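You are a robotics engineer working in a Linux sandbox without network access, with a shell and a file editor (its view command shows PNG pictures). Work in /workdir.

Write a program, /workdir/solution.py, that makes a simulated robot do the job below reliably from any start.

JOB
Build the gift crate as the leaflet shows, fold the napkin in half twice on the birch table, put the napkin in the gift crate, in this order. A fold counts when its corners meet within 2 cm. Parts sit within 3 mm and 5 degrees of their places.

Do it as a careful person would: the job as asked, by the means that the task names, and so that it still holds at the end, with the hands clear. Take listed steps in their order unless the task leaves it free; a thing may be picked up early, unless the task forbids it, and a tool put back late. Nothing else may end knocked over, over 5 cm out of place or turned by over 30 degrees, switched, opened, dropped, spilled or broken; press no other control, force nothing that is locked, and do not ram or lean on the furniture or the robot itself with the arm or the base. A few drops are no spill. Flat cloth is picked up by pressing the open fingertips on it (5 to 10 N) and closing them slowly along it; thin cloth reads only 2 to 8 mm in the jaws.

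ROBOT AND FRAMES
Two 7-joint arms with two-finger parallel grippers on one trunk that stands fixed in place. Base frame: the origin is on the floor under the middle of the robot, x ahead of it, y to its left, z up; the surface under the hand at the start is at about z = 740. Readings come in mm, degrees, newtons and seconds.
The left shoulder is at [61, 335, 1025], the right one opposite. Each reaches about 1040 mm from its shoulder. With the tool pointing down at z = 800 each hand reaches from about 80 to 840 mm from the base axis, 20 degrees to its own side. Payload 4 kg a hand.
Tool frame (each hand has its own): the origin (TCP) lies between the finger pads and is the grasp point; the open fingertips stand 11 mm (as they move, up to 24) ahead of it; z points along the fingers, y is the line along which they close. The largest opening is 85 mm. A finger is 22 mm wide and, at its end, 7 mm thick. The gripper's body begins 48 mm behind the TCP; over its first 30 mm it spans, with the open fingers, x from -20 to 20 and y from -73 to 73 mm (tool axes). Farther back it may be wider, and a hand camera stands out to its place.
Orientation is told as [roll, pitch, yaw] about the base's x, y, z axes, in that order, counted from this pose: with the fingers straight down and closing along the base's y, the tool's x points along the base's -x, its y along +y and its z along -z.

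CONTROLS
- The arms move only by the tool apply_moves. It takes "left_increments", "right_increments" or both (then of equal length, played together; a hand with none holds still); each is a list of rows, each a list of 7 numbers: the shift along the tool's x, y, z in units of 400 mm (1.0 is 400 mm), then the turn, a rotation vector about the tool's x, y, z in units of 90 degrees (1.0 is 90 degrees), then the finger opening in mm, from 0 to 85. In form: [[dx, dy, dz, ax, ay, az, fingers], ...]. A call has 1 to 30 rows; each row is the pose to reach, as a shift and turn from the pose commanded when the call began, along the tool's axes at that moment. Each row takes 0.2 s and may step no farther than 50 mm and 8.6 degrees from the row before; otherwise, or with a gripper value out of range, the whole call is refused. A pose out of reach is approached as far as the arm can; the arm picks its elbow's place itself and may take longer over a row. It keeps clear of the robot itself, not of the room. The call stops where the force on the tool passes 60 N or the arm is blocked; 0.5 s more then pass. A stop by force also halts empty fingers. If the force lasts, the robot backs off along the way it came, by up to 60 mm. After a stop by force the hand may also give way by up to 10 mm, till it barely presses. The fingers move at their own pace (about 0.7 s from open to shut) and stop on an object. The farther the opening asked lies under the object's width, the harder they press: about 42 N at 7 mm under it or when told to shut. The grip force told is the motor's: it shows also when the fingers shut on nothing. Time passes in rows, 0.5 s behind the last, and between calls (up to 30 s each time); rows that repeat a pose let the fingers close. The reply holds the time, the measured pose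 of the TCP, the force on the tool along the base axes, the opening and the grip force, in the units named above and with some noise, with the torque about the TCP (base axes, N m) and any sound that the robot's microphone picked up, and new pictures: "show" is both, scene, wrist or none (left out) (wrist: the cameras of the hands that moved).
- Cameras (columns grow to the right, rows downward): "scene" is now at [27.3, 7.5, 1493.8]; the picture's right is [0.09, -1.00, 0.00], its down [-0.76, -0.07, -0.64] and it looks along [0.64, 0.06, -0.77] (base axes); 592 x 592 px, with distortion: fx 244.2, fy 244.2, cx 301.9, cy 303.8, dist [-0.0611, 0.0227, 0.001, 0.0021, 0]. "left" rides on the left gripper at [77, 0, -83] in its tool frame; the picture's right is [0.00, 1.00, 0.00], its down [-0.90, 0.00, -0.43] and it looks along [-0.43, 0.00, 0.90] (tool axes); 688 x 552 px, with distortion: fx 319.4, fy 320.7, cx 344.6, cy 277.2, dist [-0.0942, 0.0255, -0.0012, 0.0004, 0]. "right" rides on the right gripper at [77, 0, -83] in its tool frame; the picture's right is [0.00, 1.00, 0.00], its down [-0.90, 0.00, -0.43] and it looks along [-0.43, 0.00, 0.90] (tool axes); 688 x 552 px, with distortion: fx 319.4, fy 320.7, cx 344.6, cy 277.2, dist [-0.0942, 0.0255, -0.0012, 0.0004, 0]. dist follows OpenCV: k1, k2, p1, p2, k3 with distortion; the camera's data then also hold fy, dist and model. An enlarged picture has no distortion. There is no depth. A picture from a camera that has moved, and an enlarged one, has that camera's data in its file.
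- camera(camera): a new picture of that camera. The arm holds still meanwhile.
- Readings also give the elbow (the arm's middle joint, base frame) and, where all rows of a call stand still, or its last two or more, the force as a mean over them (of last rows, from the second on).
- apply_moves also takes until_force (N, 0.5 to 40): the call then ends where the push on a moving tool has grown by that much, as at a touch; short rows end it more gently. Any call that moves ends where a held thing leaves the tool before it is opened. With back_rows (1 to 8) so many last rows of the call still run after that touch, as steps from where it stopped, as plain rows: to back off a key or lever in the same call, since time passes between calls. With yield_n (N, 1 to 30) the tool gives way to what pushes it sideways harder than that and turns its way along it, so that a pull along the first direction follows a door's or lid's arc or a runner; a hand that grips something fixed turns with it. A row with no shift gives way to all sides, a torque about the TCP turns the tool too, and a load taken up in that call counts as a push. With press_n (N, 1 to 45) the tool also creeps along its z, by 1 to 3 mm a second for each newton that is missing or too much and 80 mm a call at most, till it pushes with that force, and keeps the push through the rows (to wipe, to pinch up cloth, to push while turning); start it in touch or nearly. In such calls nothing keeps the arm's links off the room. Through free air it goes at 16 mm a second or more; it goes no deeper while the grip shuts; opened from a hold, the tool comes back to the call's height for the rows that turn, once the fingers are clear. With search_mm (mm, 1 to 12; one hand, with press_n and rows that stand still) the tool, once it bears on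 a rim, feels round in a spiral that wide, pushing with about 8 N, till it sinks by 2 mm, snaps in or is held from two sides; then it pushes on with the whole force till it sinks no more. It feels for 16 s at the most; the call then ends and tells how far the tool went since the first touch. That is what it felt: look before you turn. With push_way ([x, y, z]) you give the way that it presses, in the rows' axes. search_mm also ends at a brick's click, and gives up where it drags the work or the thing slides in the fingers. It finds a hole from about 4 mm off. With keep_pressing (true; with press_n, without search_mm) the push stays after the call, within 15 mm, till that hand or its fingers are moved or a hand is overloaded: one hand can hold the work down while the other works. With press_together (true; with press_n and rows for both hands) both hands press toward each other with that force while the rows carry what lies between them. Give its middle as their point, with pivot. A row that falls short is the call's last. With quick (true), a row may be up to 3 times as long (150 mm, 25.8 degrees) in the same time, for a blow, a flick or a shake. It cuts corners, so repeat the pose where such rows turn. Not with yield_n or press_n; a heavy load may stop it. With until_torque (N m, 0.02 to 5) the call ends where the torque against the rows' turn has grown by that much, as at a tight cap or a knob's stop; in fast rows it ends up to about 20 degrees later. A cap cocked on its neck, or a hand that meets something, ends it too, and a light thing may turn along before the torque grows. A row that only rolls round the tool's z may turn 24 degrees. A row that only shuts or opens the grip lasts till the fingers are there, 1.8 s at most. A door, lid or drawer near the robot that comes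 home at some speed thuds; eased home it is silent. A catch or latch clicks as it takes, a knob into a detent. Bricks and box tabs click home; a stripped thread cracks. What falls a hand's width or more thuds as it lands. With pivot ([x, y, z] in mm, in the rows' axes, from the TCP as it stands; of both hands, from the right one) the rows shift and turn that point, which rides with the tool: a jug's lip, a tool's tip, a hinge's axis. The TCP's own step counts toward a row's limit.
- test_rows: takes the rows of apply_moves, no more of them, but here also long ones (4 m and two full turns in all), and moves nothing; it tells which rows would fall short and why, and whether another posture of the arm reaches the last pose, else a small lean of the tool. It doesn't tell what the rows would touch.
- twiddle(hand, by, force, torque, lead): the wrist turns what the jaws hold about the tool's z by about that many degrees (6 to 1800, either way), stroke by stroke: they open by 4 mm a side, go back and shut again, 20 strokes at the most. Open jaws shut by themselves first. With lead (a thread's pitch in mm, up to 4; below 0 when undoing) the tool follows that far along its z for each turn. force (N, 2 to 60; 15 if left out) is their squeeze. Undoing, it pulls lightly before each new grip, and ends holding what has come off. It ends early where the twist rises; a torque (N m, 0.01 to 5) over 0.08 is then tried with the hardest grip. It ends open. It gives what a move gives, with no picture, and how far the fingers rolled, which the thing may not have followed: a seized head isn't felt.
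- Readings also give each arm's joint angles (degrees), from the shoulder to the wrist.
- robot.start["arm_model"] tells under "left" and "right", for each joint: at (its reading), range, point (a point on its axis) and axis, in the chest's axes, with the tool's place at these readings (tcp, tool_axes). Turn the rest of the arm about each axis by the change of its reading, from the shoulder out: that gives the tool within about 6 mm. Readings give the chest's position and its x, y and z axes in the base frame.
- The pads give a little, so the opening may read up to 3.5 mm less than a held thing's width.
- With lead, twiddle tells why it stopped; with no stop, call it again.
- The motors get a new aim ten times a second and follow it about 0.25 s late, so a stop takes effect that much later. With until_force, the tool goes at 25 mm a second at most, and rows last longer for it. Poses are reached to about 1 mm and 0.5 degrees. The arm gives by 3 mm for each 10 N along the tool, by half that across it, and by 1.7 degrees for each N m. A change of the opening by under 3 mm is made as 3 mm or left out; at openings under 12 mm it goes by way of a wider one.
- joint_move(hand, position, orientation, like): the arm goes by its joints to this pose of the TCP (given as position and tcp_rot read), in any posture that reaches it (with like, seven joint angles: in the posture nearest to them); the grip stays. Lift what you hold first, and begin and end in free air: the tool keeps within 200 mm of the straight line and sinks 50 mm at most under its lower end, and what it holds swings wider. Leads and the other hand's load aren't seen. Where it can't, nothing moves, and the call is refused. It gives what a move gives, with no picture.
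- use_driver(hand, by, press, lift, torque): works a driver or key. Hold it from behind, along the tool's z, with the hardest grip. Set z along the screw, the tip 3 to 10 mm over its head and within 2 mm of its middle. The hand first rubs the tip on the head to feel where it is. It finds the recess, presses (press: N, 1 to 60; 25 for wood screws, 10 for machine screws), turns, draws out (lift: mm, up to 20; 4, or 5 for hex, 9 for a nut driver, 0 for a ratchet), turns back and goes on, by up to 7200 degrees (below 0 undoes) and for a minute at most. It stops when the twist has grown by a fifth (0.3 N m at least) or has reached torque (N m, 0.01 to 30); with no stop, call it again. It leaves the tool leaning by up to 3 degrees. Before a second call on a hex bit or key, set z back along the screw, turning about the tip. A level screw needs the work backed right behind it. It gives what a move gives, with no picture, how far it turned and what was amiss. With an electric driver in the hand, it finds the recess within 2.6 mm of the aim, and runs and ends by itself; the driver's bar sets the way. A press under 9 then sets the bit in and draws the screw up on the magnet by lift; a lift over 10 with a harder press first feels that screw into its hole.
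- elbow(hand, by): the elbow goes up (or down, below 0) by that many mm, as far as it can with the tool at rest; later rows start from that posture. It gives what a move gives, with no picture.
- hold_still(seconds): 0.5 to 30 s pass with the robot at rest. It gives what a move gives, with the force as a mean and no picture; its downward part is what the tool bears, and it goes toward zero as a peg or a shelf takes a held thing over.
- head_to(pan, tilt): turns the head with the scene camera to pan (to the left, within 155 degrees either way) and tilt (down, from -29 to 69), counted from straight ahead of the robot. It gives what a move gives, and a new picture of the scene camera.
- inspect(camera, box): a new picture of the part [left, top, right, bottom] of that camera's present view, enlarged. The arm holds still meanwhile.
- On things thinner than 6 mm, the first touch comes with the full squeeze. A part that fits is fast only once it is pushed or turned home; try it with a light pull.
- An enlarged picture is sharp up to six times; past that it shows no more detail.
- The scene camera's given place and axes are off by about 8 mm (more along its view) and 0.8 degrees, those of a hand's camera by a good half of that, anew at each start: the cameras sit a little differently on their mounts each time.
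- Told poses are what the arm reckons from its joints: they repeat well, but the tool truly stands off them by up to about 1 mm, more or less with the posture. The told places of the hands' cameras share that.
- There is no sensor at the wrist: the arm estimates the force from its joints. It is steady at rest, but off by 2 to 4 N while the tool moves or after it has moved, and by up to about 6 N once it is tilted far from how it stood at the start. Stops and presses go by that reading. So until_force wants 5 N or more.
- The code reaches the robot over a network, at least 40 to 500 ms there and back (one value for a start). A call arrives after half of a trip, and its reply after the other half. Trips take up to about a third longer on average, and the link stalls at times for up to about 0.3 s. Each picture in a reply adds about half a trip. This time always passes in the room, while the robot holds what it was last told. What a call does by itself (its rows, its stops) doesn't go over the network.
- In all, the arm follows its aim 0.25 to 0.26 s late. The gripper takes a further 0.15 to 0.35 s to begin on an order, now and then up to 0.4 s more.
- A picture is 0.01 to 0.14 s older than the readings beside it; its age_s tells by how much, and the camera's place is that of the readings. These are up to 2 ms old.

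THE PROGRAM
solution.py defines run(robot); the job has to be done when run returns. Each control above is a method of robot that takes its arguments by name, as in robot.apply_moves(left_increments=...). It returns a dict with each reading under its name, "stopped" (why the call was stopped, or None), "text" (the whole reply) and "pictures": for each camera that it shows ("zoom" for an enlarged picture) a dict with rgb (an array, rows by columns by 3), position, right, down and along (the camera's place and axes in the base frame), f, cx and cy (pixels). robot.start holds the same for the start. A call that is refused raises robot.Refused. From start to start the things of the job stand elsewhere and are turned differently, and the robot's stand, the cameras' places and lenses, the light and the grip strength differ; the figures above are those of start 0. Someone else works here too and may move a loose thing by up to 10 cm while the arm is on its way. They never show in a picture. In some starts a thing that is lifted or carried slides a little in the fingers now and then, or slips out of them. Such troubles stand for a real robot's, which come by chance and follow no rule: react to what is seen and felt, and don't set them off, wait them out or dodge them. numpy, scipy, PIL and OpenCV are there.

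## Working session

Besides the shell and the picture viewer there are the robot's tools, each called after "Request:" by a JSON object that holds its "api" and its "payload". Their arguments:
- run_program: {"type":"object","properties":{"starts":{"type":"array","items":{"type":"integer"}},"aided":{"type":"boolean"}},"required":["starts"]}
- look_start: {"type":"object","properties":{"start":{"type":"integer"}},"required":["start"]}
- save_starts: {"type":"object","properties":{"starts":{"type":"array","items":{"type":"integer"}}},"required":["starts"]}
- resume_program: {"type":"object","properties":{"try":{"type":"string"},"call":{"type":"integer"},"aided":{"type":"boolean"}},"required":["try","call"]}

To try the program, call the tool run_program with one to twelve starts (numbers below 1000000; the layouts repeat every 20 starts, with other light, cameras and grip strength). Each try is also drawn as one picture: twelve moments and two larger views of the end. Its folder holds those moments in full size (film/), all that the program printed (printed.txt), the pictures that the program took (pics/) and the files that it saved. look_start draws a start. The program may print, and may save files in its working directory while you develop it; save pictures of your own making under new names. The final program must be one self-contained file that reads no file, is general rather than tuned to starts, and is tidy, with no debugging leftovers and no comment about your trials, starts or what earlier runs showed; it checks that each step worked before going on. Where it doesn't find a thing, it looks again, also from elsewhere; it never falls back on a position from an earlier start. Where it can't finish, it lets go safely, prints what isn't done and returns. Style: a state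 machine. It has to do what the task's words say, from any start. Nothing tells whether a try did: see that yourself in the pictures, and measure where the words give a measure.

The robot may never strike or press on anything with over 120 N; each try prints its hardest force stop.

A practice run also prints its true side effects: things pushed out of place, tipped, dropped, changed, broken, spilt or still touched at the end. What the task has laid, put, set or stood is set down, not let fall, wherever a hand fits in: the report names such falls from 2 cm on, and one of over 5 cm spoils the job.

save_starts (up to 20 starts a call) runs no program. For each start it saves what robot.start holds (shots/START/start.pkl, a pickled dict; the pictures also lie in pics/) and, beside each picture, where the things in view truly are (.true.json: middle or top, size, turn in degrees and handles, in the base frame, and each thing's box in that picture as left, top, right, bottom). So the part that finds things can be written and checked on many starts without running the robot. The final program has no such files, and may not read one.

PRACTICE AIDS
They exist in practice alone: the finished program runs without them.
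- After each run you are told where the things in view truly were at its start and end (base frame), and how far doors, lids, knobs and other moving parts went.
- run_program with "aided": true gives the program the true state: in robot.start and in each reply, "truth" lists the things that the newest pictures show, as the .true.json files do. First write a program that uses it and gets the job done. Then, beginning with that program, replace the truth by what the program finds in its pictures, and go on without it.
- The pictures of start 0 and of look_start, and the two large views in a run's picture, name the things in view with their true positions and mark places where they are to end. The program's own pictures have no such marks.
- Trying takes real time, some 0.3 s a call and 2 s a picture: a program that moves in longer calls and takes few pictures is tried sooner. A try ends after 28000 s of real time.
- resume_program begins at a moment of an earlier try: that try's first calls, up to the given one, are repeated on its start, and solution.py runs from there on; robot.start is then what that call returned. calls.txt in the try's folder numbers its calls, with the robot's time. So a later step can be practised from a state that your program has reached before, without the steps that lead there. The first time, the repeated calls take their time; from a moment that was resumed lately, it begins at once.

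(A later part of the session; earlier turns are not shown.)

```bash
cd /workdir && ls && ls src dev keep && wc -l src/*.py && cat src/g_fold.py
```

```text
dev
keep
pics
runs
shots
solution.py
src
start0
v
dev:
at
base.py
e1.py
e10.py
e11.py
e12.py
e13.py
e14.py
e15.py
e16.py
e17.py
e18.py
e19.py
e2.py
e20.py
e21.py
e22.py
e23.py
e24.py
e25.py
e26.py
e27.py
e28.py
e29.py
e3.py
e30.py
e31.py
e32.py
e33.py
e34.py
e34a.py
e35a.py
e36a.py
e37a.py
e38a.py
e4.py
e40a.py
e41.py
e5.py
e6.py
e7.py
e8.py
e9.py
evar.py
held.pkl
layouts.py
lg
lib26.py
lib28.py
lib30.py
lib31.py
lib34.py
lib38.py
lib40.py
m.py
mark
mk
mkv.sh
mounts.pkl
nap.py
none.py
o2.py
odd.sh
off.py
ortho.py
ov.py
plan_all.py
rl
see
sh
t1.py
t10.py
t11.py
t12.py
t13.py
t14.py
t15.py
t16.py
t2.py
t3.py
t4.py
t5.py
t6.py
t7.py
t8.py
t9.py
util.py
var

keep:
calib_pegs.py
d_cloth_old.py
g_fold_corner.py
src_crate1
src_hang
src_pre_u

src:
a_core.py
b_slats.py
c_crate.py
d_cloth.py
f_build.py
g_fold.py
z_run.py
  358 src/a_core.py
  218 src/b_slats.py
  232 src/c_crate.py
  150 src/d_cloth.py
  332 src/f_build.py
  362 src/g_fold.py
  116 src/z_run.py
 1768 total


# ---------------------------------------------------------------- folding the napkin

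LEAST_PINCH = 1.2       # the jaws read at least this much with cloth between them
SPREAD_SIDE = 284.0     # the square to whose corners the fingertips draw the napkin

# Ways for both hands to pinch cloth, closing across the line between them: the opening, the press,
# and each hand's turn from that line and its lean, which keep the wrists and the cameras apart.
Pinch = collections.namedtuple("Pinch", "opening press turns leans")
ONE_LAYER = Pinch(33.0, 7, (0, -180), (0, 0))
TWO_LAYERS = Pinch(60.0, 9, (180, 0), (2, 6))
FOUR_LAYERS = Pinch(54.0, 7, (180, -180), (14, -8))


def gap_between(first, second):
    """The least room between two hands at these poses."""
    a, b = (position + HAND_BALLS[:, :3] @ axes.T for position, axes in (first, second))
    return float((np.linalg.norm(a[:, None] - b, axis=-1) - HAND_BALLS[:, 3] - HAND_BALLS[:, 3:]).min())


class Carry:
    """Both hands with cloth between their fingertips.

    A stop is their middle, then the yaw of the line from the right one to the left, and their span.
    """

    def __init__(self, left, right):
        self.hands = (left, right)
        self.stop = np.hstack([(left.tip + right.tip) / 2, yaw_of(left.tip - right.tip), dist(left.tip[:2], right.tip[:2])])
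        self.own_axes = [turn(UP, -self.yaw) @ hand.axes for hand in self.hands]

    @property
    def middle(self):
        return self.stop[:3]

    @property
    def yaw(self):
        return self.stop[3]

    @property
    def span(self):
        return self.stop[4]

    def poses(self, stop):
        yaw, span = stop[3:]
        return [hand.within_reach(stop[:3] + heading(yaw) * hand.sign * span / 2, turn(UP, yaw) @ axes)
                for hand, axes in zip(self.hands, self.own_axes)]

    def go(self, *stops, step=12.0):
        """Through the stops; what a stop leaves out stays as it was."""
        poses = []
        for middle, *rest in stops:
            stop = np.array([*middle, *rest, *self.stop[3 + len(rest):]])
            count = int(max(dist(stop[:3], self.middle) / 45, abs(stop[3] - self.yaw) / 10)) + 1
            poses += [self.poses(between) for between in np.linspace(self.stop, stop, count + 1)[1:]]
            self.stop = stop
        go_together(self.hands, poses, step)
        dbg('carried', self.stop.round(), [h.width for h in self.hands], tc(self.hands[0].robot) if self.stop[2] > 800 else '')
        if min(hand.width for hand in self.hands) < LEAST_PINCH / 2:
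            raise Interrupted("the napkin has left the fingers")


class Folder:
    """The states that fold the napkin and lay it in the crate. Each returns the state that follows."""

    def __init__(self, work):
        self.work, self.left, self.right = work, work.left, work.right
        self.hands = (self.left, self.right)
        self.near_edge = self.left_edge = None      # the table's
        self.lane = self.fold_lane = None           # the y at which the napkin is spread, and laid once folded
        self.tray = self.bundle = self.carry = None

    # -- seeing

    def over_table(self, x, y, height):
        return np.array([x, y, self.work.table_z + height])

    def from_edge(self, ahead, y, height):
        return self.over_table(self.near_edge + ahead, y, height)

    def travel(self, hand, pose, opening=None):
        self.work.travel(hand, pose, self.work.table_z + CARRY_HEIGHT, opening)

    def park_right(self):
        self.travel(self.right, (self.over_table(400, self.work.crate.middle[1] - 60, 280), tool_axes(-90)), 60)

    def look_at(self, point, yaw, distance):
        self.travel(self.left, self.left.within_reach(point, tool_axes(yaw), distance), 85)
        return self.left.look()

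    def cloth_in(self, view, height=2.0):
        work = self.work
        grid = Grid((self.near_edge - 30, work.crate.middle[1]), (self.near_edge + 600, self.left_edge + 30),
                    work.table_z + height, 1.0)
        return Cloth(view, grid, ~work.crate.covers(grid.points) & (work.stand.gap_to(grid.points) > 0))

    def survey(self, point, distance, height=2.0):
        """The napkin as the left hand sees it from above a place."""
        self.park_right()
        cloth = self.cloth_in(self.look_at(point - [0, 30, 0], 90, distance), height)
        dbg('survey', round(cloth.area), cloth.count, cloth.fields.shape[:2], cloth.middle.round(), round(cloth.yaw), round(cloth.size(cloth.ahead)), round(cloth.size(cloth.aside)), tl())
        return cloth

    # -- handling

    def on_table(self, hand, point, yaw, lean, opening):
        """The pose with the open fingertips on the table; the hand leans otherwise than asked if the arm needs it."""
        for change in sorted(range(-30, 31, 2), key=abs):
            axes = tool_axes(yaw, lean + change)
            pose = (at_height(point, self.work.table_z) - axes[:, 2] * fingertip_reach(opening), axes)
            if hand.reaches(*pose):
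                return pose
        raise Trouble("the napkin is out of reach")

    def hover(self, poses, opening):
        """Brings the hands over their poses, each from its own side."""
        room = max(0.0, 300 - (poses[0][0][1] - poses[1][0][1])) / 2
        dbg('hands gap', gap_between(*poses))
        for hand, (position, axes) in zip(self.hands, poses):
            beside = at_height(position, self.work.table_z + CARRY_HEIGHT) + [0, hand.sign * room, 0]
            self.travel(hand, hand.within_reach(beside, axes, 0), opening)
        go_together(self.hands, [[raised(pose, 60) for pose in poses]], 25)

    def touch_down(self, poses, height):
        go_together(self.hands, [[raised(pose, height) for pose in poses]], 20)
        for hand, pose in zip(self.hands, poses):
            hand.settle(*raised(pose, height))
            hand.feel(*raised(pose, -8), 5)

    def pinch(self, cloth, points, kind, still=np.zeros(3)):
        """Presses the open fingertips on the cloth and shuts them along it in stages. Tells whether both hold it.

        The fingers on the side that still points to stay where they are.
        """
        yaw = yaw_of(points[0] - points[1])
        dbg('pinch at', np.round(points, 1)[:, :2].tolist())
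        poses = [self.on_table(hand, point, yaw + own, lean, kind.opening)
                 for hand, point, own, lean in zip(self.hands, points, kind.turns, kind.leans)]
        self.hover(poses, kind.opening)
        if not cloth.still_shows_in(self.left.look()):
            self.withdraw()
            return False
        self.touch_down(poses, 14)
        widths = [kind.opening]
        for stage in (0.6, 0.27):
            widths += [*np.linspace(widths[-1], max(kind.opening * stage, 12), 6)[1:]]
            widths += widths[-1:] * 3
        rows = {hand.side + "_increments": [] for hand in self.hands}
        for hand, width in itertools.product(self.hands, widths + [12.0] + [0.0] * 5):
            hand.opening = width
            pose = (hand.position + still * (kind.opening - max(width, 5)) / 2, hand.axes)
            rows[hand.side + "_increments"].append(hand.row(pose))
        reply = self.work.robot.apply_moves(**rows, press_n=kind.press)
        for hand in self.hands:
            hand.note(reply)
        dbg('pinch', [h.width for h in self.hands], tc(self.work.robot))
        self.carry = Carry(*self.hands)
        if min(hand.width for hand in self.hands) < LEAST_PINCH:
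            self.let_go()
            return False
        return True

    def withdraw(self):
        """Both hands up, then apart."""
        up = [hand.tip + UP * max(0.0, self.work.table_z + 95 - hand.tip[2]) for hand in self.hands]
        room = np.array([0, max(0.0, 260 - (up[0][1] - up[1][1])) / 2, 0])
        go_together(self.hands, [[hand.within_reach(tip + room * hand.sign * share, hand.axes)
                                  for hand, tip in zip(self.hands, up)] for share in (0, 1)], 20)

    def let_go(self):
        for hand in self.hands:
            hand.opening = 36.0
        command_all({hand: [hand.pose] * 3 for hand in self.hands})
        self.withdraw()

    def draw_apart(self, starts, ends):
        """Presses the shut fingertips on two points of the cloth and slides them to others."""
        axes = [tool_axes(150), tool_axes(-90)]
        starts, ends = ([hand.within_reach(at_height(point, self.work.table_z), own)
                         for hand, point, own in zip(self.hands, points, axes)] for points in (starts, ends))
        if gap_between(*starts) < 0:
            raise Trouble("the corners lie too close together")
        self.hover(starts, 0)
        self.touch_down(starts, 28)
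        ways = [hand.way(start, end) for hand, start, end in zip(self.hands, starts, ends)]
        count = int(max(max(dist(start[0], end[0]) / 12, angle / 5)
                        for start, end, (_, angle) in zip(starts, ends, ways))) + 1
        for shares in np.array_split(np.linspace(0, 1, count + 1)[1:], count // 26 + 1):
            if command_all({hand: [raised(pose_at(share), hand.tip[2] - self.work.table_z) for share in shares]
                            for hand, (pose_at, _) in zip(self.hands, ways)}, press_n=5):
                raise Interrupted(self.left.stopped)
        dbg('dragged', [h.tip.round() for h in self.hands])
        self.withdraw()

    def spread_corners(self):
        """The corners of the square to which the napkin is drawn, clear of the tray: two near, two far."""
        far = np.array([self.from_edge(318, self.lane + hand.sign * SPREAD_SIDE / 2, 0) for hand in self.hands])
        while self.tray.gap_to(np.linspace(*far, 30)).min() < 24:
            far[:, 0] -= 1
        return far - [SPREAD_SIDE, 0, 0], far

    # -- states: out of the tray

    def get_to_know(self):
        """Sets the left camera right by the crate's pegs, and finds the table's edges."""
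        work, left = self.work, self.left
        mark(work.robot, 'built')
        self.travel(self.right, (self.over_table(400, work.crate.middle[1] - 330, 320), tool_axes(-90)), 60)
        left.take_posture(self.over_table(430, 300, 320), 90)
        views = [self.look_at(work.crate.middle + UP * PEG_HEIGHT, yaw, distance)
                 for yaw, distance in ((0, 140), (20, 330), (90, 230), (180, 130), (225, 310))]
        mount, fit = calibrate_on_pegs(views, work.crate)
        dbg('mount L', mount, fit)
        left.mount = mount
        inside = self.over_table(420, work.crate.middle[1] + 370, 0)
        view = self.look_at(inside, 90, 360)
        view.cast = left.cast = colour_cast(view, work.stand)
        dbg('cast', left.cast)
        self.near_edge = inside[0] - table_edge(view, inside, heading(180), 245)
        inside = self.from_edge(170, inside[1] + 200, 0)
        self.left_edge = inside[1] + table_edge(view, inside, heading(90), 230)
        crate_end = work.crate.pegs()[:, 1].max() + 20
        self.lane = max(crate_end + 215, min(self.left_edge - 285, 335))
        self.fold_lane = max(crate_end + 185, 230)
        dbg('edges', self.near_edge, self.left_edge, self.lane)
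        self.bundle = self.cloth_in(view, 25).middle
        return self.draw_out

    def draw_out(self):
        """Takes the bundle by a crest of its near edge and draws it out of the tray, toward the robot."""
        left = self.left
        view = self.look_at(at_height(self.bundle, self.work.table_z + TRAY_HEIGHT), 180, 200)
        cloth = self.cloth_in(view, 22)
        self.tray, fit = find_tray(view, at_height(cloth.middle, self.work.table_z + TRAY_HEIGHT), 25)
        ahead, aside = heading(self.tray.yaw), heading(self.tray.yaw + 90)
        dbg('tray', self.tray.middle, self.tray.yaw, fit, 'cloth', (cloth.middle - self.tray.middle) @ turn(UP, self.tray.yaw), cloth.yaw - self.tray.yaw, cloth.area)
        crest = self.tray.middle - ahead * 68 + aside * 14
        axes = tool_axes(self.tray.yaw + 180)
        pose = left.within_reach(at_height(crest, self.work.table_z + 20), axes)
        self.travel(left, raised(pose, 70), 50)
        left.go(pose, step=12)
        left.opening = 0.0
        left.note(self.work.robot.apply_moves(left_increments=[[0.0] * 6 + [float(w)] for w in (42, 34, 26, 18, 0, 0, 0)]))
        dbg('snatch', left.width)
        tips = [self.over_table(*crest[:2], 45), self.over_table(*(crest - ahead * 70)[:2], 35),
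                self.from_edge(40, self.lane, 25), self.from_edge(40, self.lane, 5)]
        left.go(*(left.within_reach(tip, axes) for tip in tips), step=15)
        left.grip(40)
        left.go(left.within_reach(left.tip + UP * 90, axes), step=18)
        return self.spread_near

    def spread_near(self):
        """Draws the two near corners apart; where room is short, they go over the table's edge."""
        cloth = self.survey(self.from_edge(180, self.lane + 30, 0), 330)
        ends = self.spread_corners()[0]
        overhang = max(0.0, self.near_edge + 22 - ends[0, 0])
        self.draw_apart([cloth.farthest(yaw, 15, cloth.farthest(yaw, 15)[0] + overhang) for yaw in (115, 235)],
                        ends + [overhang, 0, 0])
        return self.spread_far

    def spread_far(self):
        """Draws the two far corners apart and away, which also rolls out what is tucked under at the near ones."""
        cloth = self.survey(self.from_edge(180, self.lane + 30, 0), 330)
        self.draw_apart([cloth.farthest(yaw, 15) for yaw in (45, -45)], self.spread_corners()[1])
        return self.pinch_middle

    # -- states: the folds

    def pinch_middle(self):
        """Pinches the open napkin at both ends of its middle line."""
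        cloth = self.survey(self.from_edge(170, self.lane, 0), 300)
        mark(self.work.robot, 'flat')
        rows, columns = cloth.fields.shape[:2]
        hangs_over = cloth.border(cloth.middle, -cloth.ahead)[0] < self.near_edge + 12
        if columns != 8 or not 8 - hangs_over <= rows <= 8 or cloth.count < 46:
            return self.spread_near
        on_stripe = cloth.fields[-5:-3].mean(0)
        on_stripe = on_stripe[np.isfinite(on_stripe[:, 0])]
        if len(on_stripe) < 6:
            return self.spread_near
        to_hem = -cloth.ahead if hangs_over else cloth.to_hem(cloth.ahead)
        hem_beside, points = cloth.to_hem(cloth.aside), []
        for rough, outward in ((on_stripe[-1], cloth.aside), (on_stripe[0], -cloth.aside)):
            middle = cloth.stripe(cloth.border(rough, outward) - outward * FIELD / 2, cloth.ahead) + to_hem * STRIPE / 2
            points.append(cloth.border(middle, outward) - outward * (17 - STRIPE * (hem_beside @ outward > 0)))
        return self.lay_half if self.pinch(cloth, points, ONE_LAYER) else self.pinch_middle

    def lay_half(self):
        """Lifts the napkin, so that it hangs in halves, and draws it over the table's edge onto the top."""
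        carry = self.carry
        carry.go((carry.middle + UP * 20, carry.yaw, min(290, carry.span + 15)), (carry.middle + UP * 185,))
        carry.go((self.from_edge(-15, self.fold_lane, 185), 90), step=18)
        carry.go(*((self.from_edge(ahead, self.fold_lane, height),)
                   for ahead, height in ((-15, 60), (25, 25), (120, 14), (262, 6))))
        self.let_go()
        dbg('FOLDED 1')
        return self.pinch_half

    def pinch_half(self):
        """Pinches both layers of the half on its middle line, at the crease and at the hems."""
        cloth = self.survey(self.from_edge(190, self.fold_lane, 0), 260, 3)
        ahead, aside = cloth.ahead, cloth.aside
        if cloth.fields.shape[1] != 8 or cloth.count < 27:
            raise Trouble("the half is untidy")
        rough = cloth.border(np.nanmean(cloth.fields[:, 3:5].mean(1), 0), ahead)
        shift = cloth.to_hem(aside) * STRIPE / 2
        at_crease, at_hem = (cloth.stripe(rough - ahead * back, aside) + shift for back in (18, HALF_SIDE - 30))
        at_crease = cloth.border(at_crease, ahead) - ahead * 11
        upper_hem = cloth.stripe(at_hem - ahead * 19 + aside * 15, ahead, 10) - aside * 15 - ahead * STRIPE / 2
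        dbg('half', 'crease', at_crease + ahead * 11, 'upper', upper_hem, 'lower', cloth.border(at_hem, -ahead))
        mark(self.work.robot, 'half')
        return self.lay_quarter if self.pinch(cloth, [at_crease, upper_hem], TWO_LAYERS) else self.pinch_half

    def lay_quarter(self):
        """Lifts the half, so that it hangs in quarters, and sweeps it to the left while lowering it."""
        carry = self.carry
        carry.go((carry.middle + UP * 20, carry.yaw, carry.span + 2), (carry.middle + UP * 170,))
        carry.go(*((self.over_table(carry.middle[0], self.fold_lane + aside, height),) for aside, height
                   in ((-120, 170), (-115, 150), (-95, 120), (-65, 90), (-10, 35), (40, 20), (65, 6))))
        self.let_go()
        dbg('FOLDED 2')
        return self.pinch_quarter

    # -- states: into the crate

    def pinch_quarter(self):
        """Shoves the last crease against the fingers that stand on the quarter, which pinches up all layers."""
        cloth = self.survey(self.carry.middle - [0, 75, 0], 200, 5)
        ahead, aside = cloth.ahead, cloth.aside
        inside = cloth.middle + aside * 50
        points = [cloth.border(cloth.border(inside, way) - way * inset, aside) + aside * (FOUR_LAYERS.opening / 2 - 42)
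                  for way, inset in ((ahead, 18), (-ahead, 25))]
        mark(self.work.robot, 'quarter')
        return self.lay_in_crate if self.pinch(cloth, points, FOUR_LAYERS, -aside) else self.pinch_quarter

    def lay_in_crate(self):
        """Draws the hanging quarter over the crate's near wall and sets it down on the floor."""
        carry, crate = self.carry, self.work.crate
        yaw = nearest_turn(crate.yaw, 0, 90)

        def stop(ahead, height):
            return crate.middle + heading(yaw) * ahead + UP * height, yaw + 90

        inward = heading(carry.yaw - 90)
        carry.go((carry.middle + inward * 15 + UP * 50,), (carry.middle + inward * 80 + UP * 170,))
        carry.go((at_height(carry.middle, crate.middle[2] + 205), 45), stop(-135, 205), step=18)
        carry.go(stop(-135, 130), stop(-96, 80), stop(0, 55), stop(38, 36), stop(50, 8))
        self.let_go()
        dbg('IN', tc(self.work.robot), crate.middle)
        return self.check_crate

    def check_crate(self):
        self.park_right()
        self.look_at(self.work.crate.middle, 0, 200)
        dbg('END', tl())
        return None

    def recover(self):
        dbg(st(self.left)); dbg(st(self.right))
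        for h in self.hands: dbg('int',[l for l in h.reply['text'].split('\n') if 'row' in l]); h.look()
        raise Trouble("stopped")
```

```bash
cd /workdir && cat src/a_core.py src/d_cloth.py src/z_run.py
```

```text
"""Builds the gift crate, folds the napkin twice on the table and lays it in the crate.

Lengths are in mm and angles in degrees, in the base frame unless said otherwise.
"""
import collections
import itertools

import cv2
import numpy as np
from scipy import ndimage, optimize, stats
from scipy.spatial.transform import Rotation

UP = np.array([0.0, 0.0, 1.0])
TOOL_DOWN = np.diag([-1.0, 1.0, -1.0])
USUAL_CAST = np.array([0.05, -0.1])     # the tints of white, until a camera's own are measured


class Trouble(Exception):
    """The job cannot be carried on."""


class Interrupted(Exception):
    """A move through free air was stopped: the hand met something or lost what it held."""


# ---------------------------------------------------------------- geometry

def unit(v):
    v = np.asarray(v, float)
    return v / np.linalg.norm(v, axis=-1, keepdims=True)


def dist(a, b):
    return float(np.linalg.norm(np.asarray(a, float) - np.asarray(b, float)))


def heading(yaw):
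    return np.array([np.cos(np.radians(yaw)), np.sin(np.radians(yaw)), 0.0])


def yaw_of(v):
    return float(np.degrees(np.arctan2(v[1], v[0])))


def nearest_turn(angle, to, period=360.0):
    """The angle, give or take whole periods, that lies nearest to another."""
    return to + (angle - to + period / 2) % period - period / 2


def at_height(p, z):
    return np.array([p[0], p[1], z], float)


def turn(axis, angle):
    return Rotation.from_rotvec(unit(axis) * angle, degrees=True).as_matrix()


def tool_axes(yaw, lean=0.0):
    """Fingers down and turned by yaw; a lean above 0 tips the hand toward its camera's side."""
    return turn(UP, yaw) @ turn([0, 1, 0], -lean) @ TOOL_DOWN


def fingertip_reach(opening):
    """How far the fingertips stand ahead of the TCP."""
    return float(np.interp(opening, [0, 14, 26, 40, 60, 85], [24.0, 24.4, 23.9, 22.4, 18.8, 11.0]))


# ---------------------------------------------------------------- pictures

class View:
    """A picture with its camera, set right by the mount's error (shift, rotation vector) and the colour cast."""

    def __init__(self, picture, mount=np.zeros(6), cast=USUAL_CAST):
        self.picture, self.cast = picture, cast
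        self.rgb = np.asarray(picture["rgb"])
        self.height, self.width = self.rgb.shape[:2]
        self.set_mount(mount)
        self.focal = np.array([picture["f"], picture.get("fy", picture["f"])], float)
        self.centre = np.array([picture["cx"], picture["cy"]], float) - 0.5
        self.distortion = np.array(picture.get("dist", np.zeros(5)), float)
        self.smooth = cv2.GaussianBlur(self.rgb.astype(np.float32), (0, 0), 0.8)

    def set_mount(self, mount):
        told = np.column_stack([self.picture[k] for k in ("right", "down", "along")])
        self.position = np.asarray(self.picture["position"], float) + told @ mount[:3]
        self.axes = told @ Rotation.from_rotvec(mount[3:], degrees=True).as_matrix()

    def _distort(self, x, y):
        k1, k2, p1, p2, k3 = self.distortion
        r2 = x * x + y * y
        gain = 1 + r2 * (k1 + r2 * (k2 + r2 * k3))
        return (x * gain + 2 * p1 * x * y + p2 * (r2 + 2 * x * x),
                y * gain + p1 * (r2 + 2 * y * y) + 2 * p2 * x * y)

    def project(self, points):
        local = (np.asarray(points, float) - self.position) @ self.axes
        depth = np.maximum(local[..., 2], 1.0)
        x, y = self._distort(np.clip(local[..., 0] / depth, -9, 9), np.clip(local[..., 1] / depth, -9, 9))
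        return np.stack([x, y], -1) * self.focal + self.centre

    def ray(self, pixels):
        seen = (np.asarray(pixels, float) - self.centre) / self.focal
        ideal = seen.copy()
        for _ in range(12):
            ideal += seen - np.stack(self._distort(ideal[..., 0], ideal[..., 1]), -1)
        return unit(np.concatenate([ideal, np.ones_like(ideal[..., :1])], -1) @ self.axes.T)

    def on_level(self, pixels, z):
        rays = self.ray(pixels)
        return self.position + rays * ((z - self.position[2]) / rays[..., 2:])

    def shows(self, points, margin=2):
        px = self.project(points)
        return ((px[..., 0] >= margin) & (px[..., 0] < self.width - margin)
                & (px[..., 1] >= margin) & (px[..., 1] < self.height - margin))

    def mm_per_pixel(self, point):
        return dist(point, self.position) / self.focal[0]

    def colours(self, points):
        return sample(self.smooth, self.project(points))

    def tints(self, points):
        """Red and blue against green, as log ratios: shade hardly changes them."""
        colours = self.colours(points)
        red, green, blue = np.moveaxis(np.log(colours + 8.0), -1, 0)
        cut_off = 0.12 * ramp(colours[..., 0], 235, 252) * ramp(red - green, 0.1, 0.25)
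        return red - green + cut_off - self.cast[0], blue - green - self.cast[1]

    def outline_fit(self, points, tangents, shifts, faint):
        """How well (up to 1) a model outline lies on the picture's edges, for each shift in pixels.

        faint is the relative step in colour per pixel that counts as half an edge.
        """
        pixels = self.project(points)
        along = unit(self.project(points + 0.1 * tangents) - pixels)
        at = pixels + shifts[..., None, :]
        level = np.linalg.norm(sample(self.smooth, at), axis=-1) + 20
        edge, clutter = (np.linalg.norm(sample(self.smooth, at + d / 2) - sample(self.smooth, at - d / 2), axis=-1)
                         for d in (along[:, ::-1] * [1, -1], along))
        return ((edge - clutter) / (edge + clutter + faint * level)).mean(-1)


def square_of_shifts(span, step):
    steps = np.arange(-span, span + step / 2, step)
    return np.stack(np.meshgrid(steps, steps, indexing="ij"), -1)


def sample(image, pixels):
    shape = pixels.shape[:-1]
    flat = pixels.astype(np.float32).reshape(-1, 2)
    flat = np.pad(flat, ((0, -len(flat) % 1024), (0, 0))).reshape(-1, 1024, 2)
    found = cv2.remap(image, flat, None, cv2.INTER_LINEAR, borderMode=cv2.BORDER_REPLICATE)
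    return found.reshape(-1, *image.shape[2:])[:int(np.prod(shape))].reshape(*shape, *image.shape[2:])


def ramp(values, zero, one):
    return np.clip((values - zero) / (one - zero), 0, 1)


class Grid:
    """A level raster in space: rows run along x, columns along y."""

    def __init__(self, low, high, z, step):
        self.low, self.z, self.step = np.array(low[:2], float), z, step
        x, y = np.meshgrid(np.arange(low[0], high[0], step), np.arange(low[1], high[1], step), indexing="ij")
        self.points = np.stack([x, y, np.full_like(x, z, dtype=float)], -1)
        self.shape = x.shape

    def point(self, cells):
        xy = self.low + np.asarray(cells, float) * self.step
        return np.concatenate([xy, np.full_like(xy[..., :1], self.z)], -1)

    def cell(self, points):
        return (np.asarray(points, float)[..., :2] - self.low) / self.step

    def read(self, image, points):
        return ndimage.map_coordinates(image, np.moveaxis(self.cell(points), -1, 0), order=1)


def peak(scores):
    """Place of the highest score in a 2D array, between its cells."""
    best = np.array(np.unravel_index(np.argmax(scores), scores.shape))
    place = best.astype(float)
    for axis, step in enumerate(np.eye(2, dtype=int)):
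        if 0 < best[axis] < scores.shape[axis] - 1:
            a, b, c = (scores[tuple(best + k * step)] for k in (-1, 0, 1))
            place[axis] += 0.5 * (a - c) / min(a - 2 * b + c, -1e-9)
    return place


# ---------------------------------------------------------------- arms

class Hand:
    """One arm with its gripper and camera. A pose is a pair: the TCP's position and the tool's axes."""

    def __init__(self, robot, side):
        self.robot, self.side = robot, side
        self.sign = 1 if side == "left" else -1
        self.shoulder = np.array(robot.start["arm_model"][side]["point"][1]) + robot.start["chest position"]
        self.mount, self.cast = np.zeros(6), USUAL_CAST
        self.note(robot.start)
        self.opening = min(self.width, 85.0)

    def note(self, reply):
        self.position = np.array(reply[self.side + "_position"], float)
        self.axes = Rotation.from_euler("xyz", reply[self.side + "_tcp_rot"], degrees=True).as_matrix() @ TOOL_DOWN
        self.width = reply[self.side + "_grip_width"]
        self.joints = reply[self.side + "_joint angles"]
        self.stopped = reply["stopped"]
        self.reply = reply

    @property
    def pose(self):
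        return self.position, self.axes

    @property
    def tip(self):
        return self.position + self.axes[:, 2] * fingertip_reach(self.opening)

    def wrist_yaw(self, axes):
        """Yaw, counted within the range that this arm's wrist turns through."""
        return nearest_turn(yaw_of(axes[:, 1]) - 90, 140 * self.sign)

    def reaches(self, position, axes):
        wrist = position - 309.5 * axes[:, 2]
        bend = self.sign * (self.wrist_yaw(axes) - yaw_of(wrist - self.shoulder))
        return 256 < dist(wrist, self.shoulder) < 720 and 5 < bend < 325

    def within_reach(self, point, axes, ahead=24.0):
        """The pose with this point so far ahead of the TCP, leaning and turned as far as the arm needs it."""
        bend = self.sign * (self.wrist_yaw(axes) - yaw_of(point - self.shoulder))
        axes = turn(UP, self.sign * (np.clip(bend, 8, 322) - bend)) @ axes
        hinge = np.cross(UP, self.shoulder - point)
        for lean in sorted(np.arange(-55, 56), key=abs):
            leaning = turn(hinge, lean) @ axes
            if 265 < dist(point - (309.5 + ahead) * leaning[:, 2], self.shoulder) < 712:
                return point - ahead * leaning[:, 2], leaning
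        raise Trouble("the napkin is out of reach")

    def over_shoulder_zone(self, position, axes):
        """The pose, raised if the arm cannot fold so far."""
        wrist = position - 309.5 * axes[:, 2] - self.shoulder
        if np.linalg.norm(wrist) < 255:
            position = position + UP * (np.sqrt(255 ** 2 - wrist[0] ** 2 - wrist[1] ** 2) - wrist[2])
        return position, axes

    def way(self, start, end):
        """The straight way between two poses, as a function of its share, and the angle turned on it."""
        spin = self.wrist_yaw(end[1]) - self.wrist_yaw(start[1])
        rest = Rotation.from_matrix(start[1].T @ turn(UP, -spin) @ end[1]).as_rotvec(degrees=True)

        def pose_at(share):
            return (start[0] + (end[0] - start[0]) * share,
                    turn(UP, spin * share) @ start[1] @ Rotation.from_rotvec(rest * share, degrees=True).as_matrix())

        return pose_at, abs(spin) + np.linalg.norm(rest)

    def path(self, stops, step=40.0, swing=8.0):
        """Poses along straight ways from here through the stops; the wrist turns as its range allows."""
        poses = [self.pose]
        for stop in stops:
            pose_at, angle = self.way(poses[-1], stop)
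            count = int(np.ceil(max(dist(stop[0], poses[-1][0]) / step, angle / swing) - 1e-3))
            poses += [pose_at(share) for share in np.linspace(0, 1, count + 1)[1:]]
        return poses[1:] or poses

    def row(self, pose):
        shift = self.axes.T @ (pose[0] - self.position) / 400
        spin = Rotation.from_matrix(self.axes.T @ pose[1]).as_rotvec(degrees=True) / 90
        return [float(v) for v in (*shift, *spin, self.opening)]

    def command(self, poses, **options):
        self.note(self.robot.apply_moves(**{self.side + "_increments": [self.row(pose) for pose in poses]}, **options))

    def go(self, *stops, opening=None, step=40.0):
        """Through free air by way of the stops."""
        if opening is not None:
            self.opening = opening
        poses = [self.over_shoulder_zone(*pose) for pose in self.path(stops, step)]
        while poses:
            chunk, poses = poses[:14], poses[14:]
            self.command(self.path(chunk, 49.0, 8.5)[:30])
            if self.stopped:
                raise Interrupted(self.stopped)
            if dist(self.position, chunk[-1][0]) > 12 or dist(self.axes, chunk[-1][1]) > 0.15:
                raise Interrupted("the arm fell short")

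    def feel(self, position, axes, force=6.0, step=2.5):
        """Slowly toward a pose, until the hand meets something. Tells whether it did."""
        self.command(self.path([(position, axes)], max(step, dist(position, self.position) / 30)), until_force=force)
        return bool(self.stopped)

    def settle(self, position, axes):
        """Small corrections until the pose is met closely."""
        for _ in range(4):
            off = np.degrees(Rotation.from_matrix(self.axes.T @ axes).magnitude())
            if dist(self.position[:2], position[:2]) + 1.8 * off < 0.7 and abs(self.position[2] - position[2]) < 1.5:
                break
            self.go((position, axes))

    def rise(self, z, step=40.0):
        if self.position[2] < z - 3:
            self.go((at_height(self.position, z), self.axes), step=step)

    def grip(self, opening):
        self.opening = opening
        self.command([self.pose] * 3)

    def take_posture(self, position, yaw):
        """Goes to a pose with the elbow up and out, and the wrist's range centred as planned."""
        bearing = yaw_of(position - self.shoulder) * self.sign
        like = [-bearing - 20, 25, -30, 95, 15, 62, float(np.clip(165 + bearing - self.sign * yaw, -170, 170))]
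        self.note(self.robot.joint_move(hand=self.side, position=[float(v) for v in position],
                                        orientation=[0.0, 0.0, float(nearest_turn(yaw, 0))], like=like))

    def look(self):
        return View(_seen(self.robot.camera(camera=self.side))["pictures"][self.side], self.mount, self.cast)

    def look_closer(self, view, points, margin):
        """An enlarged picture round the points, with a margin in pixels."""
        pixels, size = view.project(points), np.array([view.width, view.height], float)
        low, high = pixels.min(0) - margin, pixels.max(0) + margin
        half = size / 2 * np.clip(((high - low) / size).max(), 1 / 6, 1)
        middle = np.clip((low + high) / 2, half, size - half)
        box = [int(round(v)) for v in (*(middle - half), *(middle + half))]
        return View(self.robot.inspect(camera=self.side, box=box)["pictures"]["zoom"], self.mount, self.cast)


def command_all(poses, **options):
    """Plays the poses of one or both hands, given by hand, in one call."""
    robot = next(iter(poses)).robot
    reply = robot.apply_moves(**{hand.side + "_increments": [hand.row(pose) for pose in own]
                                 for hand, own in poses.items()}, **options)
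    for hand in poses:
        hand.note(reply)
    return reply["stopped"]


def go_together(hands, stops, step):
    """Moves the hands in step; each stop holds a pose for each of them."""
    stops = list(stops)
    while stops:
        poses, last = {hand: [] for hand in hands}, [hand.pose for hand in hands]
        while stops:
            ways = [hand.way(start, end) for hand, start, end in zip(hands, last, stops[0])]
            count = int(np.ceil(max(max(dist(start[0], end[0]) / step, angle / 7, 0.1)
                                    for start, end, (_, angle) in zip(last, stops[0], ways))))
            shares = np.linspace(0, 1, count + 1)[1:31 - len(poses[hands[0]])]
            for hand, (pose_at, _) in zip(hands, ways):
                poses[hand] += [pose_at(share) for share in shares]
            if len(shares) < count:
                break
            last = stops.pop(0)
        if command_all(poses):
            raise Interrupted(hands[0].stopped)
        if any(dist(hand.position, poses[hand][-1][0]) > 12 for hand in hands):
            raise Interrupted("an arm fell short")


# ---------------------------------------------------------------- seeing the napkin

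FIELD, STRIPE = 32.5, 7.5       # the check has 8 by 8 yellow fields and white stripes; two stripes are hems
HALF_SIDE = 152.0               # of the napkin as it lies on the table
TRAY_SIZE, TRAY_HEIGHT = np.array([170.0, 200.0]), 16.0


def yellow(view, points):
    """How surely (0 to 1) the points show the napkin's yellow fields."""
    red, blue = view.tints(points)
    return ramp(blue, -0.38, -0.6) * ramp(red, 0.55, 0.45) * view.shows(points)


def table_edge(view, inside, outward, length):
    """How far outward from a point on the table its edge lies: the sharpest drop in brightness."""
    steps = np.arange(0, length, 1.0)
    points = inside + steps[:, None, None] * outward + np.arange(-70, 70, 4.0)[:, None] * np.cross(UP, outward)
    green = view.colours(points)[..., 1]
    drops = np.median((green[:-6] - green[6:]) * view.shows(points[6:]), 1)
    return float(steps[np.argmax(ndimage.gaussian_filter1d(drops, 1.5))] + 3)


class Tray:
    def __init__(self, middle, yaw):
        self.middle, self.yaw = np.array(middle, float), float(yaw)

    def gap_to(self, points):
        """From the rim outward; below 0 inside."""
        beyond = abs((np.asarray(points) - self.middle) @ turn(UP, self.yaw))[..., :2] - TRAY_SIZE / 2
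        return np.linalg.norm(np.maximum(beyond, 0), axis=-1) + np.minimum(beyond.max(-1), 0)


def find_tray(view, about, reach):
    """The tray, full or empty, by its rim against the wood, and the fit (up to 1)."""
    grid = Grid(about - reach - 150, about + reach + 150, about[2], 1.5)
    blue = view.tints(grid.points)[1]
    wood = ramp(blue, -0.06, -0.16) * ramp(blue, -0.62, -0.5) * view.shows(grid.points)
    other = (1 - wood) * view.shows(grid.points)
    shares = np.linspace(-0.8, 0.8, 14)[:, None]
    near = np.linalg.norm(grid.points - about, axis=-1) <= reach
    best = (-1.0, None)
    for yaw in np.arange(-45, 45, 1.5):
        outward = np.repeat([heading(yaw + side)[:2] for side in range(0, 360, 90)], len(shares), 0)
        rim = (outward @ turn(UP, yaw)[:2, :2] + np.tile(shares, (4, 1)) * (outward @ turn(UP, yaw - 90)[:2, :2]))
        rim = rim * TRAY_SIZE / 2 @ turn(UP, -yaw)[:2, :2]
        fits = near * (slid_mean(other, (rim - 2.5 * outward) / grid.step)
                       + slid_mean(wood, (rim + 3.5 * outward) / grid.step) - 1)
        if fits.max() > best[0]:
            best = (float(fits.max()), Tray(grid.point(peak(fits)), yaw))
    return best[1], best[0]


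class Cloth:
    """The napkin in a picture, taken to lie level. The outline runs round its yellow fields."""

    def __init__(self, view, grid, allowed):
        self.view, self.grid = view, grid
        self.yellow = yellow(view, grid.points) * allowed
        fields = ndimage.binary_opening(self.yellow > 0.5, iterations=2).astype(np.uint8)
        disc = cv2.getStructuringElement(cv2.MORPH_ELLIPSE, (int(24 / grid.step) | 1,) * 2)
        joined = cv2.morphologyEx(fields, cv2.MORPH_CLOSE, disc, borderValue=0)
        contours = cv2.findContours(joined, cv2.RETR_EXTERNAL, cv2.CHAIN_APPROX_NONE)[0]
        contour = max(contours, key=cv2.contourArea, default=np.zeros((1, 1, 2), np.int32))
        self.mask = cv2.fillPoly(np.zeros_like(fields), [contour], 1) > 0
        self.depth = (ndimage.distance_transform_edt(self.mask) - ndimage.distance_transform_edt(~self.mask)) * grid.step
        self.area = self.mask.sum() * grid.step ** 2
        self.middle = grid.points[self.mask].mean(0)
        self.yaw = self.weave()
        self.ahead, self.aside = heading(self.yaw), heading(self.yaw + 90)
        _, _, boxes, middles = cv2.connectedComponentsWithStats(fields * self.mask, connectivity=4)
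        sizes = boxes[:, cv2.CC_STAT_AREA] * (grid.step / FIELD) ** 2
        self.fields = self.lattice(grid.point(middles[(sizes > 0.5) & (sizes < 1.3), ::-1]))
        self.count = int(np.isfinite(self.fields[..., 0]).sum())

    def weave(self):
        """The yaw, within 45 degrees of 0, along which the stripes run."""
        along_x, along_y = np.gradient(ndimage.gaussian_filter(self.yellow, 2 / self.grid.step))
        slopes = (along_x + 1j * along_y)[self.mask]
        return float(np.degrees(np.angle((slopes ** 4 / (abs(slopes) ** 2 + 1e-9)).sum())) / 4)

    def lattice(self, middles):
        """The fields' middles in rows (away from the robot) and columns (to its left); NaN where none fits in."""
        best = {}
        for first in np.argsort(np.linalg.norm(middles - self.middle, axis=1))[:6]:
            found, queue = {(0, 0): first}, [(0, 0)]
            for row, column in queue:
                for more_rows, more_columns in ((1, 0), (-1, 0), (0, 1), (0, -1)):
                    cell = (row + more_rows, column + more_columns)
                    expected = middles[found[row, column]] + 38 * (more_rows * self.ahead + more_columns * self.aside)
                    gaps = np.linalg.norm(middles - expected, axis=1)
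                    if cell not in found and gaps.min() < 11 and gaps.argmin() not in found.values():
                        found[cell] = gaps.argmin()
                        queue.append(cell)
            best = max(best, found, key=len)
        fields = np.full((41, 41, 3), np.nan)
        for (row, column), k in best.items():
            fields[row + 20, column + 20] = middles[k]
        seen = np.isfinite(fields[..., 0])
        return fields[seen.sum(1) >= 3][:, seen.sum(0) >= 2]

    def farthest(self, yaw, inset, least_x=0.0):
        """Of the points that lie so far inside the outline, the farthest in a direction."""
        points = self.grid.points[self.depth >= min(inset, self.depth.max())]
        points = points[points[:, 0] >= min(least_x, points[:, 0].max())]
        return points[np.argmax(points @ heading(yaw))]

    def profile(self, image, point, way, steps, half_width):
        """An image's values along a strip, row by row."""
        aside = np.linspace(-half_width, half_width, 9)[:, None, None] * np.cross(UP, way)
        return self.grid.read(image.astype(np.float32), point + aside + steps[:, None] * way)

    def border(self, point, outward, half_width=14.0):
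        """Where the outline lies, seen from a point in the given direction."""
        steps = np.arange(-60, 340, 0.5)
        inside = self.profile(self.mask, point, outward, steps, half_width) > 0.5
        return point + outward * np.percentile(np.where(inside, steps, steps[0]).max(1), 65)

    def size(self, way):
        return dist(self.border(self.middle, way, 40), self.border(self.middle, -way, 40))

    def stripe(self, point, across, reach=19.0):
        """The middle of the white stripe that lies nearest to a point, across the given direction."""
        steps = np.arange(-reach - 6, reach + 6, 0.5)
        white = 1 - np.median(self.profile(self.yellow, point, across, steps, 11), 0)
        rough = steps[np.argmax(ndimage.gaussian_filter1d(white, 5) * (abs(steps) <= reach))]
        return point + across * np.average(steps, weights=white * (abs(steps - rough) < 7) + 1e-9)

    def to_hem(self, way):
        """Of a direction and its opposite, the one in which the napkin ends with a white stripe."""
        def whiteness(outward):
            starts = self.middle + np.linspace(-0.3, 0.3, 9)[:, None] * np.cross(UP, way) * self.size(np.cross(UP, way))
            edges = np.array([self.border(start, outward, 5) for start in starts])
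            return np.median(self.view.tints(edges + outward * 5)[1] - self.view.tints(edges + outward * 14)[1])

        dbg('hem', way, whiteness(way), whiteness(-way))
        return max((way, -way), key=whiteness)

    def still_shows_in(self, view):
        """Whether the napkin lies where it did, as far as another picture shows."""
        points, depth = self.grid.points[::3, ::3], self.depth[::3, ::3]
        brightness, blue = view.colours(points)[..., 0], view.tints(points)[1]
        clear = view.shows(points) & (unit(view.position - points)[..., 2] > 0.6) & (depth > -50)
        clear &= brightness > 0.45 * np.percentile(np.append(brightness[clear], 0), 90)
        wood = np.percentile(np.append(blue[clear & (depth < -14)], -0.2), 70)
        bare = ndimage.binary_opening(clear & (blue > wood - 0.07), np.ones((6, 6))) & (depth > 10)
        stray = ndimage.binary_opening(clear & (yellow(view, points) > 0.5), np.ones((3, 3))) & (depth < -14)
        dbg('still', bare.sum(), stray.sum())
        return bare.sum() + stray.sum() < 25


# ---------------------------------------------------------------- the job

class Work:
    """The hands, and what is known of the table and the things on it."""

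    def __init__(self, robot):
        self.robot = robot
        self.left, self.right = Hand(robot, "left"), Hand(robot, "right")
        self.table_z = 740.0
        self.stand = self.crate = None
        self.progress = "nothing is built"
        self.visits = collections.Counter()

    def note_progress(self, text):
        self.progress = text
        self.visits.clear()
        dbg('==', text, self.right.reply['time_s'])

    def travel(self, hand, pose, lowest, opening=None, balls=HAND_BALLS):
        """To a pose, no lower than given on the way. Goes round the leaflet, and makes wide turns in the open."""
        start, end = ((at_height(p, max(p[2], lowest)), axes) for p, axes in (hand.pose, pose))
        spin = abs(hand.wrist_yaw(end[1]) - hand.wrist_yaw(start[1]))
        stops = [start, end]
        if dist(start[0][:2], end[0][:2]) < 5 and hand.position[2] > pose[0][2] and dist(start[1], end[1]) < 0.1:
            stops = []
        elif self.stand:
            if spin > 60 and min(dist(p[:2], hand.shoulder[:2]) for p in (start[0], end[0])) < 320:
                open_spot = self.stand.in_front(np.array([450.0, end[0][1], max(start[0][2], end[0][2])]))
                stops = [start, (open_spot, start[1]), (open_spot, end[1]), end]
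            gaps = [self.stand.gap_to_hand(*way, balls) for way in [start] + hand.path(stops, 15)]
            if min(gaps) < min(20, gaps[0] - 2, gaps[-1] - 2):
                stops[1:1] = [(self.stand.in_front(start[0]), start[1])]
                stops[-1:-1] = [(self.stand.in_front(end[0]), end[1])]
        hand.go(*stops, pose, opening=opening)

    def measure_crate(self, hand, view, guess, built, reach, pegs=(0, 1, 2, 3)):
        """Takes the crate's pose from its pegs, enlarging them if they are faint. Tells whether they showed."""
        crate, fits = fit_crate([view], guess, built, reach, pegs)
        dbg('crate', crate.middle, round(crate.yaw, 2), fits)
        if np.median(fits) < 0.3 or (len(pegs) == 2 and fits.min() < 0.3):
            zooms = [hand.look_closer(view, np.array([foot, foot + UP * PEG_HEIGHT]), 60)
                     for foot in guess.pegs()[list(pegs)]]
            crate, fits = fit_crate(zooms, guess, built, reach, pegs)
            dbg('crate zoom', crate.middle, round(crate.yaw, 2), fits)
            if np.sort(fits)[len(pegs) // 4] < 0.22:
                return False
        self.crate = crate
        return True

    def locate_crate(self, hand, built, views=()):
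        """Measures the crate from above; where it is not as last seen, looks for it. Returns the last picture."""
        stations = itertools.chain(views, STATIONS[1:] + STATIONS[:1])
        guess, reach = self.crate, 4
        while True:
            if guess:
                yaw = nearest_turn(guess.yaw, hand.wrist_yaw(hand.axes), 90)
                self.travel(hand, (guess.middle + UP * 180, tool_axes(yaw)), self.table_z + CARRY_HEIGHT,
                            min(hand.opening, SLAT_OPENING))
                view = hand.look()
                if self.measure_crate(hand, view, guess, built, reach):
                    return view
            view = next(stations, None)
            if view is None:
                raise Trouble("the crate was not found")
            if not isinstance(view, View):
                self.travel(hand, (np.array(view) + UP * self.table_z, tool_axes(-90)), self.table_z + CARRY_HEIGHT)
                view = hand.look()
            grid = Grid((200, -500), (720, 280), self.table_z + BASE_HEIGHT, 2.5)
            guess, fit = find_crate(view, grid, built, self.crate.yaw if self.crate else 0.0)
            dbg('find crate', guess.middle, guess.yaw, fit)
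            guess, reach = (guess if fit > 0.25 else None), 10

    def make_ready(self):
        """Brings the left hand out of the way and the right arm into its working posture."""
        self.left.rise(1060)
        self.left.go((np.array([400, 420, 1080.0]), tool_axes(40)))
        self.right.rise(1060)
        self.right.take_posture(np.array([450, -380, 1060.0]), -90)
        return Builder(self, Folder(self).get_to_know).get_to_know

    def recover(self):
        return self.make_ready

    def let_go_safely(self):
        """Sets down what the hands hold, opens them and lifts them."""
        holding = [hand for hand in (self.left, self.right) if hand.opening == 0 and hand.width > LEAST_PINCH]
        for hand in holding * 3:
            if not hand.stopped:
                hand.feel(hand.position - UP * np.clip(hand.tip[2] - self.table_z - 4, 0, 120), hand.axes)
        for hand in holding:
            hand.grip(SLAT_OPENING)
        for hand in (self.left, self.right):
            hand.command(hand.path([raised(hand.pose, max(0.0, self.table_z + 130 - hand.position[2]))], 20))


def run(robot):
    work = Work(robot)
    state = work.make_ready
    try:
        while state:
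            work.visits[state.__name__] += 1
            if work.visits[state.__name__] > 8:
                raise Trouble(f"{state.__name__} keeps failing")
            try:
                dbg('-', state.__name__)
                state = state()
            except (Interrupted, robot.Refused) as why:
                dbg('INTERRUPTED', why, st(work.right))
                state = state.__self__.recover
        print("The crate is built and the folded napkin lies in it.")
    except Trouble as trouble:
        dbg('TROUBLE', trouble)
        work.let_go_safely()
        print(f"Not finished: {trouble}; {work.progress}.")
```

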